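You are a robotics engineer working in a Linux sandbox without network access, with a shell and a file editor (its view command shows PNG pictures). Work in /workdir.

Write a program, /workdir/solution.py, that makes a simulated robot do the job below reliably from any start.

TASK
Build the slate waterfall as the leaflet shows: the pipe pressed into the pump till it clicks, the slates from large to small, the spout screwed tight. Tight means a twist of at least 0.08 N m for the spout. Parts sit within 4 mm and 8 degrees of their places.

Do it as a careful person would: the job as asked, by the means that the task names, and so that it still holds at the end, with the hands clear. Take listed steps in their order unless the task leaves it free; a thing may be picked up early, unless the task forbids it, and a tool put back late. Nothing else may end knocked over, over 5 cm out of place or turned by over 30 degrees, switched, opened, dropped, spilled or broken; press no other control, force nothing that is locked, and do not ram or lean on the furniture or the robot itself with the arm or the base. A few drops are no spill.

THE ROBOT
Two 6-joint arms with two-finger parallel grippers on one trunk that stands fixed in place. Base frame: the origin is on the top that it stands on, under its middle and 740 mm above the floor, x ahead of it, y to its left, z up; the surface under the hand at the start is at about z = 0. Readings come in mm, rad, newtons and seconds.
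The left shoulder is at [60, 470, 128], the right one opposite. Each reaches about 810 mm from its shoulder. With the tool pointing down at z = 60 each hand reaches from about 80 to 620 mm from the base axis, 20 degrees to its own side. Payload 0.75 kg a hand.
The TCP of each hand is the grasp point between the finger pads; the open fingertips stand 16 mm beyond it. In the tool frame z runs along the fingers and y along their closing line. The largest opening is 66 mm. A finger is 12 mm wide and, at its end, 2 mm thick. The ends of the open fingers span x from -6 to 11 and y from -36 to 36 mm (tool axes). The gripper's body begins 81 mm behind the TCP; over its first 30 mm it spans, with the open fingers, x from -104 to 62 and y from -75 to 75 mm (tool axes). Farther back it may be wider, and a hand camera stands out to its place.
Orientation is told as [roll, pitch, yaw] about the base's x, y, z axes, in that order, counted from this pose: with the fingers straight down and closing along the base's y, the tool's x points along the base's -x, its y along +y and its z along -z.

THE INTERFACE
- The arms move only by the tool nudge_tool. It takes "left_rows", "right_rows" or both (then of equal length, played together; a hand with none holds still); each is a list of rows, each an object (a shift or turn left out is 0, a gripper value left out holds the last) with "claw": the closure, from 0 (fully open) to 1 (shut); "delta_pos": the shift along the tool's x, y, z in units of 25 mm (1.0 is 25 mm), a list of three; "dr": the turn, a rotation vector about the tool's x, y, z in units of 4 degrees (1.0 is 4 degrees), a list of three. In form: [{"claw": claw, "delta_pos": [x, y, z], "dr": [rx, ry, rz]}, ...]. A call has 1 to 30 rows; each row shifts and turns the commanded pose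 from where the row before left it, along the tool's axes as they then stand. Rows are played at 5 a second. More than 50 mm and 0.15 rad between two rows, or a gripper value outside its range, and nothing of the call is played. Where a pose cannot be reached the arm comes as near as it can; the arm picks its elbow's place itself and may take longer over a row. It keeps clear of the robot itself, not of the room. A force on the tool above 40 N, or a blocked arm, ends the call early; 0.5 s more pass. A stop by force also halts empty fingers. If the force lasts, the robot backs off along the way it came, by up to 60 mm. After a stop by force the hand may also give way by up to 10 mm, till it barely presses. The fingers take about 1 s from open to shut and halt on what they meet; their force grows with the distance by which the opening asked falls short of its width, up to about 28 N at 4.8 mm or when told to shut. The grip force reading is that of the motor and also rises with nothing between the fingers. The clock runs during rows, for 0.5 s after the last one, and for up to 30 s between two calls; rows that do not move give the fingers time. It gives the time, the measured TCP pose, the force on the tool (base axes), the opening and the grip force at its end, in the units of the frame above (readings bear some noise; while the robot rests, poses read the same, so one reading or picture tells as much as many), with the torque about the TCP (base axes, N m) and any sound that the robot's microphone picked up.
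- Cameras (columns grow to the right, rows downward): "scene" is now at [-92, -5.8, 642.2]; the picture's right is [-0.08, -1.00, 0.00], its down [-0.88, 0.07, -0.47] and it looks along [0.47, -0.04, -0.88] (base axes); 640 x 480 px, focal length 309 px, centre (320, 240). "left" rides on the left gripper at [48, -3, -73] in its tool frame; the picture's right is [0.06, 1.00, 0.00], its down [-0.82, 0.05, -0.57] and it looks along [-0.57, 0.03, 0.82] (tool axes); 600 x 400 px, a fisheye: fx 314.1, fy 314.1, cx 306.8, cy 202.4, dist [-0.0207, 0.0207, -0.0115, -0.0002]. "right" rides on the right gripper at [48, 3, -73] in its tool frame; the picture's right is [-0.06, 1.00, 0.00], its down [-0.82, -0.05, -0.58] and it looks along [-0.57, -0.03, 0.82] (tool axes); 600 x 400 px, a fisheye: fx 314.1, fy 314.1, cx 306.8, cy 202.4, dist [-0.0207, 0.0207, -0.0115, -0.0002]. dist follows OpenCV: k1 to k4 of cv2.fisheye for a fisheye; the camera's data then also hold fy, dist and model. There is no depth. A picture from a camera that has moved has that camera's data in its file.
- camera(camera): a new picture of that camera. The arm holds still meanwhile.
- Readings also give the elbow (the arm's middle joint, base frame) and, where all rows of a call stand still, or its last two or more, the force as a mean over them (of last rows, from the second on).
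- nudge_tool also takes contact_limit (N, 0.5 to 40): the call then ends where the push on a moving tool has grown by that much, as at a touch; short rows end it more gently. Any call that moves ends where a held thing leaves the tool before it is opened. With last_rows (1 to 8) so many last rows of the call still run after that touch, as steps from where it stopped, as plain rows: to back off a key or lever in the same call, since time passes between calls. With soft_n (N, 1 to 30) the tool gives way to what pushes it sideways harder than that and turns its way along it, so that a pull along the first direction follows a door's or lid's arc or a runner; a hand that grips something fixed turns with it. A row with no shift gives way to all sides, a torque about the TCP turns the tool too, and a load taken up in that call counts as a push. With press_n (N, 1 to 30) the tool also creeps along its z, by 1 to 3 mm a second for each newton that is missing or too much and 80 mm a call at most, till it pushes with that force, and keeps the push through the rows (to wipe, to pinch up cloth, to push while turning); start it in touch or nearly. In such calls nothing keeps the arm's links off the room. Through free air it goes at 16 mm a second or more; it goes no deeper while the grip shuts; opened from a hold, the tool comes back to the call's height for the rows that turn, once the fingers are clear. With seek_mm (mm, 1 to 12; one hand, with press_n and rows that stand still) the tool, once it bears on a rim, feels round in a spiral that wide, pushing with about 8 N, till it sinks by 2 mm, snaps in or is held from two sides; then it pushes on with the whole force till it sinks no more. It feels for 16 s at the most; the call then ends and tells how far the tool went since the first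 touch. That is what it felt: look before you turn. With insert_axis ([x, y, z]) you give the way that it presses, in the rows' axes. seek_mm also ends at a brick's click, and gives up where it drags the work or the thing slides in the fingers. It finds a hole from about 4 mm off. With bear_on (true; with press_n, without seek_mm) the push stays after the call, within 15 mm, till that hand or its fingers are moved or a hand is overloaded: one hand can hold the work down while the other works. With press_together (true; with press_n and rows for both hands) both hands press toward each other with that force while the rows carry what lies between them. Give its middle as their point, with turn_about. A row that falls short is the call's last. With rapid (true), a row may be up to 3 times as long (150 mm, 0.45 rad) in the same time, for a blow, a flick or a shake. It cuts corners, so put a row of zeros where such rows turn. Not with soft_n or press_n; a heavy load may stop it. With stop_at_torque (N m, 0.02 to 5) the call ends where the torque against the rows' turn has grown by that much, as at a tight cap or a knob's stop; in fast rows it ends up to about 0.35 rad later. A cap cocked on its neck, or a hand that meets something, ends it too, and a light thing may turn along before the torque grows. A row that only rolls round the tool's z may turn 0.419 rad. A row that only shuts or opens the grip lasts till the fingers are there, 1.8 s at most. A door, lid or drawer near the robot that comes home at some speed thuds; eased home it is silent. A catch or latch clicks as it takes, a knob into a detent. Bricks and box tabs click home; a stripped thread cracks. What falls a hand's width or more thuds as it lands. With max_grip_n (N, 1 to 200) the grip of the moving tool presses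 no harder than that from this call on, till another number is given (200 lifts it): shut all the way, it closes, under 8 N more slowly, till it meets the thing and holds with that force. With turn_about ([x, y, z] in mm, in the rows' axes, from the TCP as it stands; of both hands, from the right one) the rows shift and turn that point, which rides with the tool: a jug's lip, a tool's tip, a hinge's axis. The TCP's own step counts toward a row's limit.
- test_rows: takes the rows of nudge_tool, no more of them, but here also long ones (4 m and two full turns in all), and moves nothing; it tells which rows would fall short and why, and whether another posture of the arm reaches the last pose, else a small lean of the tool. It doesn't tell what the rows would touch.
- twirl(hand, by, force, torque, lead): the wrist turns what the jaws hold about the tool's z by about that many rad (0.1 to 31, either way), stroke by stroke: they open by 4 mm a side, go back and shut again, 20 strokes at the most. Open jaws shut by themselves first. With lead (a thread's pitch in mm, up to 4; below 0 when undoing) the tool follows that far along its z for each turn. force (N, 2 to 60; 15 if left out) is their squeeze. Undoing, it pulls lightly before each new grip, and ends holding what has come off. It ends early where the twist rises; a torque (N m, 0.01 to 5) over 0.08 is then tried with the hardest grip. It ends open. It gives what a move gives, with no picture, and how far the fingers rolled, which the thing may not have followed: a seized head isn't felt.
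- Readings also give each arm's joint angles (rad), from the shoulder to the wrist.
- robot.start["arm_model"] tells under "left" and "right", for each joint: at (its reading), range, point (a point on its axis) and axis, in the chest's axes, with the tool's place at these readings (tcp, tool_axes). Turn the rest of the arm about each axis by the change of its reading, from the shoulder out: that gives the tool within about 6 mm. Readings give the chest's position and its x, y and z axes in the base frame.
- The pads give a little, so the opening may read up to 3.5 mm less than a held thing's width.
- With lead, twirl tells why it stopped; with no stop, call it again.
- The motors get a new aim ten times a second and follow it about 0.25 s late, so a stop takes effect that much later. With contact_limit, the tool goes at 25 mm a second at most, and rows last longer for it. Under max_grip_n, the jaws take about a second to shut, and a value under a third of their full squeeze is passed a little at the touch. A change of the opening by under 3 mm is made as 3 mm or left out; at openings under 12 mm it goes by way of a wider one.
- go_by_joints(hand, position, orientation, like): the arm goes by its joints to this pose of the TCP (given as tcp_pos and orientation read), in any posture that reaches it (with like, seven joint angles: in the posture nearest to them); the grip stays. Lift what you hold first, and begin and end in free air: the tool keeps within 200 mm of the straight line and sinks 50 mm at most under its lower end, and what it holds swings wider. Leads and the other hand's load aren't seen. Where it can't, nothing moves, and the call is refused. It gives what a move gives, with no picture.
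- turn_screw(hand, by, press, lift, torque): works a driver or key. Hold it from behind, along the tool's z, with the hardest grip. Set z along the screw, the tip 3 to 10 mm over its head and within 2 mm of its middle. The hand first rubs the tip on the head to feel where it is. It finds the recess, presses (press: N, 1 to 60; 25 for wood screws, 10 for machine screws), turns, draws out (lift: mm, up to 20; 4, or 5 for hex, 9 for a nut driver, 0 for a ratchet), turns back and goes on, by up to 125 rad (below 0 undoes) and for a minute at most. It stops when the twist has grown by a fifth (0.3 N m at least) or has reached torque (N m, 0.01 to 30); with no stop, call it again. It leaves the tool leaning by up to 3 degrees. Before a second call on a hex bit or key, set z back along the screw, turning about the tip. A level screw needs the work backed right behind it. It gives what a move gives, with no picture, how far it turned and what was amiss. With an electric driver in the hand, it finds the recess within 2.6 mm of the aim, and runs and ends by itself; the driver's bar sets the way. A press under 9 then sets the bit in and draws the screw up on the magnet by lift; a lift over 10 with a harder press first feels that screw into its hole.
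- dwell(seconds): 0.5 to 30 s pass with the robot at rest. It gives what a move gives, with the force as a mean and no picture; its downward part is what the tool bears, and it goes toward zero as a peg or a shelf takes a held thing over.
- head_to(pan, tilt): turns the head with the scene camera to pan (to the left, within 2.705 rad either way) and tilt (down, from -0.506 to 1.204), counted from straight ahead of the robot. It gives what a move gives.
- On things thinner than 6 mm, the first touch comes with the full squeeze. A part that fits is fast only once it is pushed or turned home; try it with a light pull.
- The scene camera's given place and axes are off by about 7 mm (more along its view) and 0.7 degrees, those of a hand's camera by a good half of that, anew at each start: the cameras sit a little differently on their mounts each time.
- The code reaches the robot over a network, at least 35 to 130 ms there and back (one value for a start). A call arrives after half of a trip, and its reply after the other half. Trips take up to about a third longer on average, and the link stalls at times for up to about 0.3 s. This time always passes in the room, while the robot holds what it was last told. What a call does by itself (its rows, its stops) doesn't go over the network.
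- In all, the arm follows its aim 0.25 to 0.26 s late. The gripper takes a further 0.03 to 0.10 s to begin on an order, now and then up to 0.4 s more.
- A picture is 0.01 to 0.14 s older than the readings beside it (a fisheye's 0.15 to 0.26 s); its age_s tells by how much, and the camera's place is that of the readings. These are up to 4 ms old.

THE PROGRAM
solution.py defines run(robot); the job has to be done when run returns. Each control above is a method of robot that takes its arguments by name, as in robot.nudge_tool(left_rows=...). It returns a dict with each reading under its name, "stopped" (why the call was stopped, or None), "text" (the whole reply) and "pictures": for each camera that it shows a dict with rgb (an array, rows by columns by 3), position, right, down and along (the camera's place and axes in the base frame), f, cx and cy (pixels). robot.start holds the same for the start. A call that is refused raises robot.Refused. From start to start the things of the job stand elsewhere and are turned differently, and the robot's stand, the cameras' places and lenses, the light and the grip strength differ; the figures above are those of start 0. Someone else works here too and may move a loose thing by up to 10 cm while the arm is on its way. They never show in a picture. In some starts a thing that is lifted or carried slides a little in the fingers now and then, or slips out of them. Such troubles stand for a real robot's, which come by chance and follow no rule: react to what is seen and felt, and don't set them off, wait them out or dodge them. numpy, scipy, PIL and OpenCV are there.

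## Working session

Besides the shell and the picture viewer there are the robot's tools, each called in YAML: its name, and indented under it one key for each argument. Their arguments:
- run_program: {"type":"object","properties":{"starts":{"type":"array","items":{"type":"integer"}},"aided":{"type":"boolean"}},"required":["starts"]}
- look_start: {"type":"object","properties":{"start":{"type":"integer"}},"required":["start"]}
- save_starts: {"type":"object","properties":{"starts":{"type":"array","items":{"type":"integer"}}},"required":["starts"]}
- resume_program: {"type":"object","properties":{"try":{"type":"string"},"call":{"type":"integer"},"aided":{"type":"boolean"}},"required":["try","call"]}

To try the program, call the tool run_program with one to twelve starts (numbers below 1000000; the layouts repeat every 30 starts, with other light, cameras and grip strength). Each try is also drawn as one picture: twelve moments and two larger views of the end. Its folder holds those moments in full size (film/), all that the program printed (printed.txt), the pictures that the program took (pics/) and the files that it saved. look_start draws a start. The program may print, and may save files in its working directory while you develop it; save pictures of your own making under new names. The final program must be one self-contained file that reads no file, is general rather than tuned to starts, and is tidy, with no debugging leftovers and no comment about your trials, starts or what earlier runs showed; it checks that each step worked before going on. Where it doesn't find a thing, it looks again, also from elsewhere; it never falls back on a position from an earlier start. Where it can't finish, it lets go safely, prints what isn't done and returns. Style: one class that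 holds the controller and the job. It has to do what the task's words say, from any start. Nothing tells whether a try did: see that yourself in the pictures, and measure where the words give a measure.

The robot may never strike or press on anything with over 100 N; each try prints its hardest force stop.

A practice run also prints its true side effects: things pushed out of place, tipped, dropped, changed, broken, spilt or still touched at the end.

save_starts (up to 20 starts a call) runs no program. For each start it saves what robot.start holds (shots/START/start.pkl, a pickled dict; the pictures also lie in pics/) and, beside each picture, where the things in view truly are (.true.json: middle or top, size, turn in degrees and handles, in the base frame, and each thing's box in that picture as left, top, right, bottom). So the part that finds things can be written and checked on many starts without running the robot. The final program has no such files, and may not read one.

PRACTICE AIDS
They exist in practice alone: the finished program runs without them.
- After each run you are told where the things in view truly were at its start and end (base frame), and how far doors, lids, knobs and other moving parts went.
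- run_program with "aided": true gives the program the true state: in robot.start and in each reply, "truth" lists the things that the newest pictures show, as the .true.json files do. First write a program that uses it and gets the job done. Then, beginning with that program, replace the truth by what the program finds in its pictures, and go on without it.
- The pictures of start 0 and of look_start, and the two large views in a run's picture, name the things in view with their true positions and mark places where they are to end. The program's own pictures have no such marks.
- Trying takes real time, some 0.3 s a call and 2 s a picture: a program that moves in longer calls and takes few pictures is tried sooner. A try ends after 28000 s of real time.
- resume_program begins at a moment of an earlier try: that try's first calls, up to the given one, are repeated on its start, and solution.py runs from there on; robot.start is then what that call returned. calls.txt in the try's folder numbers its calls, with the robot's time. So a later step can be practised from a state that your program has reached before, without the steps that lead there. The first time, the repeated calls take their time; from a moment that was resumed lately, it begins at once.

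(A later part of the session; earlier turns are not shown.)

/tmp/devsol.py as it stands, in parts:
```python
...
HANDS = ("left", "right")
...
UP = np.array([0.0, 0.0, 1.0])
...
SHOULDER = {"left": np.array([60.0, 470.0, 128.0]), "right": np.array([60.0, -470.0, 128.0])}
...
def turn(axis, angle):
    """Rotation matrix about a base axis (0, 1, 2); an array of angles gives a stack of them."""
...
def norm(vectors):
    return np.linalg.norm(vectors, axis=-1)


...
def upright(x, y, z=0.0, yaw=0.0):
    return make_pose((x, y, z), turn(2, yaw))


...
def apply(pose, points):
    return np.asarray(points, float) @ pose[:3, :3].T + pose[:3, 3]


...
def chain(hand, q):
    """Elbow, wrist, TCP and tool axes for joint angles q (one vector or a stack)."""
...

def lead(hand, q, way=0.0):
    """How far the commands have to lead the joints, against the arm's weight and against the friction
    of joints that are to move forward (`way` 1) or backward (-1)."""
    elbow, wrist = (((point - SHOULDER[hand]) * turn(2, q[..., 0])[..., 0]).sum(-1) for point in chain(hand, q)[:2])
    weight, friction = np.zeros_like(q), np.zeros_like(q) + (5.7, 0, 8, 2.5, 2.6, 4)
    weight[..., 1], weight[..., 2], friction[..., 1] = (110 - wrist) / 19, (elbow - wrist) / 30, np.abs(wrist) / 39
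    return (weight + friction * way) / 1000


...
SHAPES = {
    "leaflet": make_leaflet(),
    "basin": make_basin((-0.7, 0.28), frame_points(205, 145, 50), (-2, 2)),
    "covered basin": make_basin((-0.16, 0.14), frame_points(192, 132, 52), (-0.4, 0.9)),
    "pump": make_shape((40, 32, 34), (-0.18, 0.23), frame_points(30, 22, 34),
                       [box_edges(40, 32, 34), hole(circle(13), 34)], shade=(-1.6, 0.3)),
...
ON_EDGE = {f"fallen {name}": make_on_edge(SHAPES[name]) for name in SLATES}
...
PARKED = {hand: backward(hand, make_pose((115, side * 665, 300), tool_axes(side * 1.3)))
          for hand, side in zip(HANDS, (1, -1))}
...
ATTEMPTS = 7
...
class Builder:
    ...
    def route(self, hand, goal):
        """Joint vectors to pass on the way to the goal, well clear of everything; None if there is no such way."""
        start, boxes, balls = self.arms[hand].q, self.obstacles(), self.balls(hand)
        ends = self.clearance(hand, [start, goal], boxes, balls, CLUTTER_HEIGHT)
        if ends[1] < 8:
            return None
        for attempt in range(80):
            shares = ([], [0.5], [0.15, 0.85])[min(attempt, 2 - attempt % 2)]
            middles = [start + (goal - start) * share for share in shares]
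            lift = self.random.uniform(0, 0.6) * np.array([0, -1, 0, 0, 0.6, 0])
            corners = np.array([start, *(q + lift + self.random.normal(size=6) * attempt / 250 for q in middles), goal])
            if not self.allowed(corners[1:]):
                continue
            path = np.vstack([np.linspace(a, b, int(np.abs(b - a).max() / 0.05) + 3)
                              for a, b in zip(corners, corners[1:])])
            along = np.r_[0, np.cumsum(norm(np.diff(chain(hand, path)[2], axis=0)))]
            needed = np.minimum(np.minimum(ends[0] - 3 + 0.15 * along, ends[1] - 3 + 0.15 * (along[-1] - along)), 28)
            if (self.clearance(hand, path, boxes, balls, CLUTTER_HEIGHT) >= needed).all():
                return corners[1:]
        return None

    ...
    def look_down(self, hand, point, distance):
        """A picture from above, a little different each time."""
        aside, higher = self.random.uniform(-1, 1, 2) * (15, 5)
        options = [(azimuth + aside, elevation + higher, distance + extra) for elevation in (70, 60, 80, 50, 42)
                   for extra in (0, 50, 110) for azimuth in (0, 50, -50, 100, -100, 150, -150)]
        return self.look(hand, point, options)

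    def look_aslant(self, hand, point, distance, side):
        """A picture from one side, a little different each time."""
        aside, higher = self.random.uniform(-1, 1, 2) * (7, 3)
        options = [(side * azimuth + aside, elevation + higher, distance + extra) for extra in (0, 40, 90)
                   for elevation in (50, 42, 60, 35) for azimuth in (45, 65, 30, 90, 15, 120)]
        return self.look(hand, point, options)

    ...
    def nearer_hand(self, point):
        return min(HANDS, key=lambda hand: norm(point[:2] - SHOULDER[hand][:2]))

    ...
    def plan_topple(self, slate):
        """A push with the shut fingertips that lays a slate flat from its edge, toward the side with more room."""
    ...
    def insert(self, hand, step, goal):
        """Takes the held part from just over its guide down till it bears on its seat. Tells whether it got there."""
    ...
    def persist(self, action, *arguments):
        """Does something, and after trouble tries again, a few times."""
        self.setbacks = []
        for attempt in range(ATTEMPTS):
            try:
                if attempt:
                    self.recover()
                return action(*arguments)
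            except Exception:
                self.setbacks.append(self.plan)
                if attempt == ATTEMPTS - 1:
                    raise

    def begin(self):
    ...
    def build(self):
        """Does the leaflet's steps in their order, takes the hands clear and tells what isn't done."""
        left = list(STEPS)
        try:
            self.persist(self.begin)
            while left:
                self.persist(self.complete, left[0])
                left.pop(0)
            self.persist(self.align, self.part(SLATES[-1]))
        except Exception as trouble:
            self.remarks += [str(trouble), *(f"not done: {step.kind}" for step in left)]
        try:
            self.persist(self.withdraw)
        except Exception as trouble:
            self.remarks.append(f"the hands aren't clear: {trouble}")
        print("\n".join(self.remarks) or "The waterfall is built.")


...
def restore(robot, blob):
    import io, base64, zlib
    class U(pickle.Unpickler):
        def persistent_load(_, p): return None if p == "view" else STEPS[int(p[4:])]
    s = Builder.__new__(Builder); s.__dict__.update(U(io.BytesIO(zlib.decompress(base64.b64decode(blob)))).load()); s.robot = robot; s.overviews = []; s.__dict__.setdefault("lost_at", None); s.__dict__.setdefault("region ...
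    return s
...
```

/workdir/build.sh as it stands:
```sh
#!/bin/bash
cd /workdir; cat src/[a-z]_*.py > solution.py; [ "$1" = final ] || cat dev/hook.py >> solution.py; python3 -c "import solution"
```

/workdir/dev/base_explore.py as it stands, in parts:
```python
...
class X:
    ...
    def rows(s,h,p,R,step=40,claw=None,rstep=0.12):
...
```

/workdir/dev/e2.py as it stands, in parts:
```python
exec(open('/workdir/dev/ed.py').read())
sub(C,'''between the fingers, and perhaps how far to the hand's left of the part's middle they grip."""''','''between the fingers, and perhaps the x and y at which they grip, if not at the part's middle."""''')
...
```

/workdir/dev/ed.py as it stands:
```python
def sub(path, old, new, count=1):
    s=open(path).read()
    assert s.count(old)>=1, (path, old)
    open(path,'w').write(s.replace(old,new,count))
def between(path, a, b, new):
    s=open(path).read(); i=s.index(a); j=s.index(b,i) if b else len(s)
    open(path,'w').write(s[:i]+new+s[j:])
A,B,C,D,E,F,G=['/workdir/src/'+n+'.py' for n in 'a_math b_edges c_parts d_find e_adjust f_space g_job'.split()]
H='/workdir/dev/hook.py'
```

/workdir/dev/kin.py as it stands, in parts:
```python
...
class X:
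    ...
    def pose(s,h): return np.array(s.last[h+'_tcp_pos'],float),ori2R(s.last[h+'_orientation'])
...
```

```bash
cd /workdir; python3 - <<'EOF'
exec(open('/workdir/dev/ed.py').read())
sub(A, '''def lead(hand, q, way=0.0):''', '''def outreach(hand, q):
    """How far the elbow and the wrist stand ahead of the shoulder's upright axis."""
    return [((point - SHOULDER[hand]) * turn(2, q[..., 0])[..., 0]).sum(-1) for point in chain(hand, q)[:2]]


def lead(hand, q, way=0.0):''')
sub(A, '''    elbow, wrist = (((point - SHOULDER[hand]) * turn(2, q[..., 0])[..., 0]).sum(-1) for point in chain(hand, q)[:2])
''', '''    elbow, wrist = outreach(hand, q)
''')
sub(G, '''        """Joint vectors to pass on the way to the goal, well clear of everything; None if there is no such way."""
''', '''        """Joint vectors to pass on the way to the goal, well clear of everything; None if there is no such way.
        The wrist keeps away from the shoulder's axis, near which the arm can't follow rows."""
''')
sub(G, '''            along = np.r_[0, np.cumsum(norm(np.diff(chain(hand, path)[2], axis=0)))]
''', '''            wrist = outreach(hand, path)[1]
            if wrist.min() < min(wrist[0], wrist[-1], 60) - 5:
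                continue
            along = np.r_[0, np.cumsum(norm(np.diff(chain(hand, path)[2], axis=0)))]
''')
sub(G, '''            except Exception:
                self.setbacks.append(self.plan)
                if attempt == ATTEMPTS - 1:
                    raise
''', '''            except Exception as trouble:
                self.setbacks.append(self.plan)
                if attempt == ATTEMPTS - 1:
                    raise
                print(f"Trying again: {trouble}")
''')
EOF
./build.sh final; awk 'length>120' solution.py | wc -l; grep -n "print(" solution.py; cp solution.py final_093.py
cat src/[a-z]_*.py dev/hook.py > /tmp/devsol.py; cat > /tmp/t4.py <<'EOF'
import sys,glob,base64,zlib,time; sys.path.insert(0,'/tmp')
from devsol import *
n=bad=0
for f in sorted(glob.glob('/workdir/runs/0[78]*/ck_0[0-6]_*.pkl'))[-60::2]:
    s=restore(None,base64.b64encode(zlib.compress(open(f,'rb').read())))
    for hand in HANDS:
        goals=[PARKED[hand]]
        s.travel=lambda h,q: goals.append(q) or True; s.picture=lambda h:1; s.arms[hand].opening=66; s.arms[hand].held=None
        for t in s.loose:
            if s.nearer_hand(t.pose[:3,3])==hand:
                pt=apply(t.pose,.6*SHAPES[t.kind].size[2]*UP); d=180+.5*max(SHAPES[t.kind].size)
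                s.look_aslant(hand,pt,d,1); s.look_down(hand,pt,d)
        for side in(1,-1): s.look_aslant(hand,apply(s.basin.pose,130*UP),215,side)
        for _ in range(15):
            i,j=s.random.choice(len(goals),2,replace=False); s.arms[hand].q=goals[i]
            n+=1; bad+= s.route(hand,goals[j]) is None
print(n,bad, lead('left',PARKED['left'],1.0))
# topple plans for every slate size at a few places
for name in ON_EDGE:
    out=[]
    for xy in ((450,-400),(150,-250),(560,-200),(140,250)):
        s.loose=[]; t=Record(kind=name,pose=upright(*xy,0,s.random.uniform(0,3)),score=1); s.loose=[t]; s.accepted=lambda *a:True; s.setbacks=[]
        p=s.plan_topple(t); out.append(p and (p.hand,round(float(p.cost),1)))
    print(name,out)
EOF
python3 /tmp/t4.py
```

```text
0
2354:                print(f"Trying again: {trouble}")
2399:        print("\n".join(self.remarks) or "The waterfall is built.")
900 0 [ 0.  0. -0.  0.  0.  0.]
fallen largest slate [('right', 5.6), ('right', 5.8), None, ('left', 5.5)]
fallen large slate [('right', 5.5), ('right', 5.7), None, ('left', 5.5)]
fallen middle slate [('right', 5.5), ('right', 5.7), None, ('left', 5.5)]
fallen small slate [('right', 5.7), ('right', 5.6), None, ('left', 5.5)]
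fallen smallest slate [('right', 5.7), ('right', 5.7), None, ('left', 5.5)]
```

run_program:
  starts: [375,376,377,378,379,380,381,382]

```text
start 375: the program ran to its end; ended at 2802 s after 3396 calls; force stops 0; side effects: none; picture: runs/093_start375/film.png
truly, at the start (base frame, mm): waterfall basin middle [385.0, 252.0, 28.0], turned -89.0 degrees; cordless pump middle [267.0, 507.0, 17.0], turned 106.0 degrees; filter jacket middle [175.0, 720.0, 13.0], turned 107.0 degrees; basin deck middle [411.0, 511.0, 11.0], turned -96.0 degrees; largest slate middle [225.0, 219.0, 5.0], turned -89.0 degrees; spacer middle [259.0, 31.0, 7.0], turned 41.0 degrees; large slate middle [122.0, 318.0, 5.0], turned -123.0 degrees; spacer middle [74.0, 170.0, 7.0], turned 28.0 degrees; middle slate middle [386.0, 12.0, 5.0], turned 132.0 degrees; spacer middle [567.0, -171.0, 7.0], turned -160.0 degrees; small slate middle [391.0, -146.0, 5.0], turned -105.0 degrees; spacer middle [93.0, 31.0, 7.0], turned -85.0 degrees; smallest slate middle [559.0, -73.0, 5.0], turned -154.0 degrees; plant cup middle [198.0, 46.0, 33.0], turned -124.0 degrees; plant cup middle [243.0, -113.0, 33.0], turned 144.0 degrees; riser pipe middle [228.0, 593.0, 84.0], turned -87.0 degrees
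truly, at the end (base frame, mm): waterfall basin middle [385.0, 252.0, 28.0], turned -89.0 degrees; basin deck middle [386.0, 252.0, 57.0], turned 91.0 degrees; largest slate middle [386.0, 252.0, 72.0], turned -89.0 degrees; large slate middle [386.0, 251.0, 96.0], turned 151.0 degrees; middle slate middle [386.0, 252.0, 120.0], turned -150.0 degrees; spacer middle [386.0, 251.0, 156.0], turned 110.0 degrees; small slate middle [386.0, 252.0, 144.0], turned -70.0 degrees; smallest slate middle [386.0, 252.0, 168.0], turned 179.0 degrees; plant cup middle [339.0, 330.0, 56.0], turned -92.0 degrees; plant cup middle [433.0, 175.0, 56.0], turned -112.0 degrees; spout middle [385.0, 252.0, 189.0], turned 154.0 degrees; pipe holder middle [228.0, 592.0, 15.0], turned -87.0 degrees; garden base middle [305.0, -580.0, 12.0], turned -90.0 degrees; wiper head middle [55.0, 935.0, 23.0], turned -90.0 degrees; cottage middle [250.0, -385.0, 26.0], turned -90.0 degrees; rake head middle [105.0, 995.0, 22.0], turned -90.0 degrees
Trying again: the left arm was stopped: stopped in row 7 (left hand): the held thing left the tool; the commanded pose is now the measured one
Trying again: the left arm was stopped: stopped in row 7 (left hand): the held thing left the tool; the commanded pose is now the measured one
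Trying again: the left arm was stopped: stopped in row 9 (left hand): the held thing left the tool; the commanded pose is now the measured one
Trying again: the left arm was stopped: stopped in row 7 (left hand): the held thing left the tool; the commanded pose is now the measured one
Trying again: the left arm was stopped: stopped in row 6 (left hand): the held thing left the tool; the commanded pose is now the measured one
Trying again: the jacket isn't where it was
The waterfall is built.

start 376: the program ran to its end; ended at 1918 s after 1572 calls; force stops 0; side effects: none; picture: runs/093_start376/film.png
truly, at the start (base frame, mm): waterfall basin middle [323.0, 87.0, 28.0], turned -88.0 degrees; cordless pump middle [439.0, 491.0, 17.0], turned -65.0 degrees; filter jacket middle [156.0, 286.0, 13.0], turned -29.0 degrees; basin deck middle [412.0, 333.0, 11.0], turned -95.0 degrees; largest slate middle [312.0, -99.0, 5.0], turned -180.0 degrees; spacer middle [328.0, -281.0, 7.0], turned -41.0 degrees; large slate middle [162.0, -27.0, 5.0], turned -155.0 degrees; spacer middle [279.0, -281.0, 7.0], turned -23.0 degrees; middle slate middle [413.0, -378.0, 5.0], turned 77.0 degrees; spacer middle [478.0, 115.0, 7.0], turned -142.0 degrees; small slate middle [147.0, -134.0, 5.0], turned 13.0 degrees; spacer middle [330.0, -195.0, 7.0], turned -41.0 degrees; smallest slate middle [263.0, -197.0, 5.0], turned 5.0 degrees; plant cup middle [62.0, -280.0, 33.0], turned -23.0 degrees; plant cup middle [568.0, -257.0, 33.0], turned -76.0 degrees; riser pipe middle [261.0, 462.0, 84.0], turned -98.0 degrees
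truly, at the end (base frame, mm): waterfall basin middle [323.0, 87.0, 28.0], turned -88.0 degrees; basin deck middle [323.0, 88.0, 57.0], turned -88.0 degrees; largest slate middle [323.0, 88.0, 72.0], turned 91.0 degrees; large slate middle [323.0, 88.0, 96.0], turned -29.0 degrees; middle slate middle [323.0, 89.0, 120.0], turned -149.0 degrees; spacer middle [323.0, 89.0, 156.0], turned -141.0 degrees; small slate middle [323.0, 89.0, 144.0], turned 113.0 degrees; smallest slate middle [323.0, 89.0, 168.0], turned -179.0 degrees; plant cup middle [372.0, 11.0, 56.0], turned 149.0 degrees; plant cup middle [275.0, 165.0, 56.0], turned -10.0 degrees; spout middle [323.0, 89.0, 189.0], turned -73.0 degrees; wiper head middle [55.0, 735.0, 23.0], turned -90.0 degrees; rake head middle [105.0, 795.0, 22.0], turned -90.0 degrees; cottage middle [250.0, -585.0, 26.0], turned -90.0 degrees; brush head middle [5.0, 795.0, 20.0], turned -90.0 degrees; fir trunk middle [335.0, -595.0, 34.0], turned -90.0 degrees
The waterfall is built.

start 377: the program ran to its end; ended at 2484 s after 2129 calls; force stops 0; side effects: none; picture: runs/093_start377/film.png
truly, at the start (base frame, mm): waterfall basin middle [320.0, 157.0, 28.0], turned -91.0 degrees; cordless pump middle [304.0, 671.0, 17.0], turned -124.0 degrees; filter jacket middle [259.0, 380.0, 13.0], turned 75.0 degrees; basin deck middle [417.0, 416.0, 11.0], turned -90.0 degrees; largest slate middle [183.0, 101.0, 5.0], turned 94.0 degrees; spacer middle [473.0, 193.0, 7.0], turned -118.0 degrees; large slate middle [362.0, -16.0, 5.0], turned -16.0 degrees; spacer middle [134.0, 5.0, 7.0], turned 26.0 degrees; middle slate middle [148.0, -130.0, 5.0], turned 12.0 degrees; spacer middle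 [430.0, -145.0, 7.0], turned -49.0 degrees; small slate middle [153.0, -308.0, 5.0], turned -132.0 degrees; spacer middle [288.0, -104.0, 7.0], turned 33.0 degrees; smallest slate middle [239.0, -27.0, 5.0], turned 12.0 degrees; plant cup middle [487.0, -223.0, 33.0], turned -69.0 degrees; plant cup middle [382.0, -288.0, 33.0], turned 66.0 degrees; riser pipe middle [250.0, 562.0, 84.0], turned -97.0 degrees
truly, at the end (base frame, mm): waterfall basin middle [321.0, 157.0, 28.0], turned -91.0 degrees; basin deck middle [321.0, 157.0, 57.0], turned 89.0 degrees; largest slate middle [322.0, 157.0, 72.0], turned 89.0 degrees; spacer middle [322.0, 157.0, 156.0], turned -75.0 degrees; large slate middle [321.0, 157.0, 96.0], turned -31.0 degrees; middle slate middle [321.0, 157.0, 120.0], turned -152.0 degrees; small slate middle [322.0, 157.0, 144.0], turned -72.0 degrees; smallest slate middle [321.0, 157.0, 168.0], turned -3.0 degrees; plant cup middle [365.0, 78.0, 56.0], turned -148.0 degrees; plant cup middle [277.0, 236.0, 56.0], turned 123.0 degrees; spout middle [321.0, 157.0, 189.0], turned 85.0 degrees; wiper head middle [55.0, 835.0, 23.0], turned -90.0 degrees; pipe holder middle [250.0, 563.0, 15.0], turned -97.0 degrees; garden base middle [305.0, -680.0, 12.0], turned -90.0 degrees; cottage middle [250.0, -485.0, 26.0], turned -90.0 degrees; brush head middle [5.0, 895.0, 20.0], turned -90.0 degrees
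Trying again: the pump isn't where it was
Trying again: the left arm was stopped: stopped in row 5 (left hand): the held thing left the tool; the commanded pose is now the measured one
Trying again: the left arm was stopped: stopped in row 7 (left hand): the held thing left the tool; the commanded pose is now the measured one
The waterfall is built.

start 378: the program ran to its end; ended at 1965 s after 1534 calls; force stops 0; side effects: none; picture: runs/093_start378/film.png
truly, at the start (base frame, mm): waterfall basin middle [307.0, 45.0, 28.0], turned -87.0 degrees; cordless pump middle [431.0, 138.0, 17.0], turned -4.0 degrees; filter jacket middle [122.0, 119.0, 13.0], turned 19.0 degrees; basin deck middle [338.0, 349.0, 11.0], turned 87.0 degrees; largest slate middle [106.0, -144.0, 5.0], turned 5.0 degrees; spacer middle [315.0, -252.0, 7.0], turned 9.0 degrees; large slate middle [432.0, -187.0, 5.0], turned 69.0 degrees; spacer middle [510.0, -341.0, 7.0], turned 61.0 degrees; middle slate middle [291.0, -172.0, 5.0], turned -23.0 degrees; spacer middle [344.0, -452.0, 7.0], turned -15.0 degrees; small slate middle [387.0, -340.0, 5.0], turned 60.0 degrees; spacer middle [216.0, -309.0, 7.0], turned 9.0 degrees; smallest slate middle [572.0, -320.0, 5.0], turned 95.0 degrees; plant cup middle [424.0, -434.0, 33.0], turned -43.0 degrees; plant cup middle [103.0, -340.0, 33.0], turned 45.0 degrees; riser pipe middle [180.0, 328.0, 84.0], turned -106.0 degrees
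truly, at the end (base frame, mm): waterfall basin middle [307.0, 45.0, 28.0], turned -87.0 degrees; basin deck middle [307.0, 45.0, 57.0], turned 93.0 degrees; largest slate middle [307.0, 45.0, 72.0], turned -88.0 degrees; large slate middle [307.0, 45.0, 96.0], turned 150.0 degrees; spacer middle [307.0, 46.0, 156.0], turned 73.0 degrees; middle slate middle [307.0, 45.0, 120.0], turned -152.0 degrees; small slate middle [307.0, 46.0, 144.0], turned 107.0 degrees; smallest slate middle [307.0, 45.0, 168.0], turned -1.0 degrees; plant cup middle [358.0, -30.0, 56.0], turned 126.0 degrees; plant cup middle [257.0, 121.0, 56.0], turned -145.0 degrees; spout middle [307.0, 45.0, 189.0], turned -118.0 degrees; wiper head middle [55.0, 685.0, 23.0], turned -90.0 degrees; rake head middle [105.0, 745.0, 22.0], turned -90.0 degrees; cottage middle [250.0, -635.0, 26.0], turned -90.0 degrees; brush head middle [5.0, 745.0, 20.0], turned -90.0 degrees; cottage roof middle [250.0, -540.0, 16.0], turned -90.0 degrees
Trying again: the fingers didn't get the deck
Trying again: the right arm was stopped: stopped in row 9 (right hand): the held thing left the tool; the commanded pose is now the measured one
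The waterfall is built.

start 379: the program ran to its end; ended at 2024 s after 1565 calls; force stops 0; side effects: none; picture: runs/093_start379/film.png
truly, at the start (base frame, mm): waterfall basin middle [374.0, 29.0, 28.0], turned -180.0 degrees; cordless pump middle [438.0, -109.0, 17.0], turned 130.0 degrees; filter jacket middle [146.0, 256.0, 13.0], turned 100.0 degrees; basin deck middle [395.0, 289.0, 11.0], turned -92.0 degrees; largest slate middle [167.0, 36.0, 5.0], turned 28.0 degrees; spacer middle [435.0, -380.0, 7.0], turned -167.0 degrees; large slate middle [434.0, -213.0, 5.0], turned 149.0 degrees; spacer middle [242.0, -381.0, 7.0], turned 150.0 degrees; middle slate middle [138.0, -151.0, 5.0], turned -47.0 degrees; spacer middle [333.0, -379.0, 7.0], turned 176.0 degrees; small slate middle [324.0, -312.0, 5.0], turned 169.0 degrees; spacer middle [534.0, -273.0, 7.0], turned -161.0 degrees; smallest slate middle [528.0, -460.0, 5.0], turned -15.0 degrees; plant cup middle [193.0, -61.0, 33.0], turned 66.0 degrees; plant cup middle [345.0, -441.0, 33.0], turned 67.0 degrees; riser pipe middle [273.0, 376.0, 84.0], turned -80.0 degrees
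truly, at the end (base frame, mm): waterfall basin middle [374.0, 29.0, 28.0], turned -180.0 degrees; basin deck middle [374.0, 29.0, 57.0], turned 180.0 degrees; largest slate middle [374.0, 29.0, 72.0], turned 0.0 degrees; large slate middle [374.0, 29.0, 96.0], turned -120.0 degrees; middle slate middle [374.0, 28.0, 120.0], turned -60.0 degrees; small slate middle [373.0, 29.0, 144.0], turned -160.0 degrees; smallest slate middle [374.0, 28.0, 168.0], turned 89.0 degrees; plant cup middle [452.0, 74.0, 56.0], turned 144.0 degrees; plant cup middle [296.0, -16.0, 56.0], turned -171.0 degrees; spout middle [374.0, 29.0, 189.0], turned 122.0 degrees; wiper head middle [55.0, 635.0, 23.0], turned -90.0 degrees; brush head middle [5.0, 695.0, 20.0], turned -90.0 degrees; spade head middle [205.0, 695.0, 26.0], turned -90.0 degrees; cottage middle [250.0, -685.0, 26.0], turned -90.0 degrees; cottage roof middle [250.0, -590.0, 16.0], turned -90.0 degrees; green tool handle middle [45.0, 800.0, 8.0], turned -90.0 degrees
The waterfall is built.

start 380: the program ran to its end; ended at 2006 s after 1779 calls; force stops 0; side effects: none; picture: runs/093_start380/film.png
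truly, at the start (base frame, mm): waterfall basin middle [270.0, -2.0, 28.0], turned -88.0 degrees; cordless pump middle [391.0, 26.0, 17.0], turned 176.0 degrees; filter jacket middle [138.0, 207.0, 13.0], turned 40.0 degrees; basin deck middle [357.0, 244.0, 11.0], turned -93.0 degrees; largest slate middle [107.0, -10.0, 5.0], turned 73.0 degrees; spacer middle [522.0, -357.0, 7.0], turned -100.0 degrees; large slate middle [376.0, -188.0, 5.0], turned 28.0 degrees; spacer middle [192.0, -248.0, 7.0], turned 91.0 degrees; middle slate middle [262.0, -191.0, 5.0], turned -85.0 degrees; spacer middle [385.0, -59.0, 7.0], turned -85.0 degrees; small slate middle [204.0, -319.0, 5.0], turned 152.0 degrees; spacer middle [225.0, -432.0, 7.0], turned 162.0 degrees; smallest slate middle [400.0, -311.0, 5.0], turned -116.0 degrees; plant cup middle [72.0, -256.0, 33.0], turned 68.0 degrees; plant cup middle [322.0, -384.0, 33.0], turned -146.0 degrees; riser pipe middle [222.0, 330.0, 84.0], turned -64.0 degrees
truly, at the end (base frame, mm): waterfall basin middle [270.0, -2.0, 28.0], turned -88.0 degrees; basin deck middle [270.0, -2.0, 57.0], turned -89.0 degrees; largest slate middle [271.0, -2.0, 72.0], turned -89.0 degrees; spacer middle [271.0, -2.0, 156.0], turned -84.0 degrees; large slate middle [271.0, -2.0, 96.0], turned 152.0 degrees; middle slate middle [271.0, -2.0, 120.0], turned -149.0 degrees; spacer middle [271.0, -2.0, 132.0], turned -174.0 degrees; small slate middle [271.0, -2.0, 144.0], turned 111.0 degrees; spacer middle [271.0, -2.0, 108.0], turned -6.0 degrees; smallest slate middle [271.0, -2.0, 168.0], turned -179.0 degrees; plant cup middle [318.0, -79.0, 56.0], turned 113.0 degrees; plant cup middle [223.0, 75.0, 56.0], turned -115.0 degrees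; riser pipe middle [270.0, -2.0, 105.0], turned -42.0 degrees; spout middle [270.0, -2.0, 189.0], turned 28.0 degrees; cottage middle [200.0, -685.0, 26.0], turned -90.0 degrees; rake head middle [55.0, 695.0, 22.0], turned -90.0 degrees
The waterfall is built.

start 381: the program ran to its end; ended at 2064 s after 1705 calls; force stops 0; side effects: none; picture: runs/093_start381/film.png
truly, at the start (base frame, mm): waterfall basin middle [272.0, 67.0, 28.0], turned -92.0 degrees; cordless pump middle [415.0, 110.0, 17.0], turned -34.0 degrees; filter jacket middle [90.0, 226.0, 13.0], turned 134.0 degrees; basin deck middle [375.0, 317.0, 11.0], turned -89.0 degrees; largest slate middle [248.0, -156.0, 5.0], turned -69.0 degrees; spacer middle [199.0, -253.0, 7.0], turned -81.0 degrees; large slate middle [377.0, -183.0, 5.0], turned -36.0 degrees; spacer middle [93.0, -139.0, 7.0], turned 22.0 degrees; middle slate middle [106.0, 59.0, 5.0], turned -155.0 degrees; spacer middle [380.0, -100.0, 7.0], turned 24.0 degrees; small slate middle [559.0, -289.0, 5.0], turned -16.0 degrees; spacer middle [182.0, -342.0, 7.0], turned -128.0 degrees; smallest slate middle [375.0, -378.0, 5.0], turned 152.0 degrees; plant cup middle [160.0, -140.0, 33.0], turned 98.0 degrees; plant cup middle [542.0, -442.0, 33.0], turned 16.0 degrees; riser pipe middle [222.0, 294.0, 84.0], turned -91.0 degrees
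truly, at the end (base frame, mm): waterfall basin middle [272.0, 67.0, 28.0], turned -92.0 degrees; basin deck middle [271.0, 68.0, 57.0], turned -92.0 degrees; largest slate middle [271.0, 68.0, 72.0], turned -92.0 degrees; large slate middle [271.0, 68.0, 96.0], turned 144.0 degrees; spacer middle [272.0, 68.0, 156.0], turned 66.0 degrees; middle slate middle [272.0, 67.0, 120.0], turned -154.0 degrees; small slate middle [272.0, 68.0, 144.0], turned 108.0 degrees; smallest slate middle [273.0, 67.0, 168.0], turned -4.0 degrees; plant cup middle [314.0, -12.0, 56.0], turned -171.0 degrees; plant cup middle [229.0, 147.0, 56.0], turned 90.0 degrees; spout middle [272.0, 67.0, 189.0], turned 139.0 degrees; tamper head middle [105.0, 685.0, 21.0], turned -90.0 degrees; wiper head middle [5.0, 685.0, 23.0], turned -90.0 degrees; cottage middle [200.0, -635.0, 26.0], turned -90.0 degrees; rake head middle [55.0, 745.0, 22.0], turned -90.0 degrees; cottage roof middle [200.0, -540.0, 16.0], turned -90.0 degrees
The waterfall is built.

start 382: the program ran to its end; ended at 2171 s after 1770 calls; force stops 0; side effects: none; picture: runs/093_start382/film.png
truly, at the start (base frame, mm): waterfall basin middle [306.0, 61.0, 28.0], turned 10.0 degrees; cordless pump middle [278.0, 439.0, 17.0], turned -151.0 degrees; filter jacket middle [221.0, 261.0, 13.0], turned 76.0 degrees; basin deck middle [443.0, 357.0, 11.0], turned -74.0 degrees; largest slate middle [37.0, -189.0, 5.0], turned 86.0 degrees; spacer middle [447.0, -404.0, 7.0], turned 106.0 degrees; large slate middle [408.0, -188.0, 5.0], turned -115.0 degrees; spacer middle [478.0, -303.0, 7.0], turned -92.0 degrees; middle slate middle [201.0, -169.0, 5.0], turned -85.0 degrees; spacer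 middle [583.0, -442.0, 7.0], turned 94.0 degrees; small slate middle [212.0, -383.0, 5.0], turned -118.0 degrees; spacer middle [426.0, -450.0, 7.0], turned -94.0 degrees; smallest slate middle [293.0, -258.0, 5.0], turned 80.0 degrees; plant cup middle [507.0, -243.0, 33.0], turned -57.0 degrees; plant cup middle [318.0, -506.0, 33.0], turned 162.0 degrees; riser pipe middle [196.0, 356.0, 84.0], turned -112.0 degrees
truly, at the end (base frame, mm): waterfall basin middle [306.0, 61.0, 28.0], turned 10.0 degrees; basin deck middle [306.0, 62.0, 57.0], turned -170.0 degrees; largest slate middle [307.0, 62.0, 72.0], turned -170.0 degrees; large slate middle [306.0, 62.0, 96.0], turned -109.0 degrees; middle slate middle [307.0, 62.0, 120.0], turned -48.0 degrees; small slate middle [306.0, 62.0, 144.0], turned 31.0 degrees; smallest slate middle [306.0, 62.0, 168.0], turned -78.0 degrees; plant cup middle [238.0, 3.0, 56.0], turned -29.0 degrees; plant cup middle [375.0, 122.0, 56.0], turned 40.0 degrees; spout middle [306.0, 61.0, 189.0], turned 145.0 degrees; wiper head middle [55.0, 635.0, 23.0], turned -90.0 degrees; rake head middle [105.0, 695.0, 22.0], turned -90.0 degrees; brush head middle [5.0, 695.0, 20.0], turned -90.0 degrees; cottage middle [250.0, -685.0, 26.0], turned -90.0 degrees; cottage roof middle [250.0, -590.0, 16.0], turned -90.0 degrees; green tool handle middle [45.0, 800.0, 8.0], turned -90.0 degrees
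Trying again: the fingers didn't get the deck
The waterfall is built.
```

```bash
cd /workdir; cmp solution.py final_093.py && echo same; cat > /tmp/ends.py <<'EOF'
import cv2,sys,glob,numpy as np
ims=[]
for d in sorted(glob.glob('/workdir/runs/%s_*'%sys.argv[1])):
    f=sorted(glob.glob(d+'/pics/*.png'),key=lambda f:int(f.split('/')[-1].split('_')[0]))[-1]
    im=cv2.resize(cv2.imread(f),(600,400)); cv2.putText(im,d[-3:],(4,20),0,.7,(0,255,255),2); ims.append(im)
while len(ims)%3: ims.append(ims[0]*0)
cv2.imwrite('/workdir/view/a.png',np.vstack([np.hstack(ims[i:i+3]) for i in range(0,len(ims),3)]))
EOF
python3 /tmp/ends.py 093
```

```text
same
```

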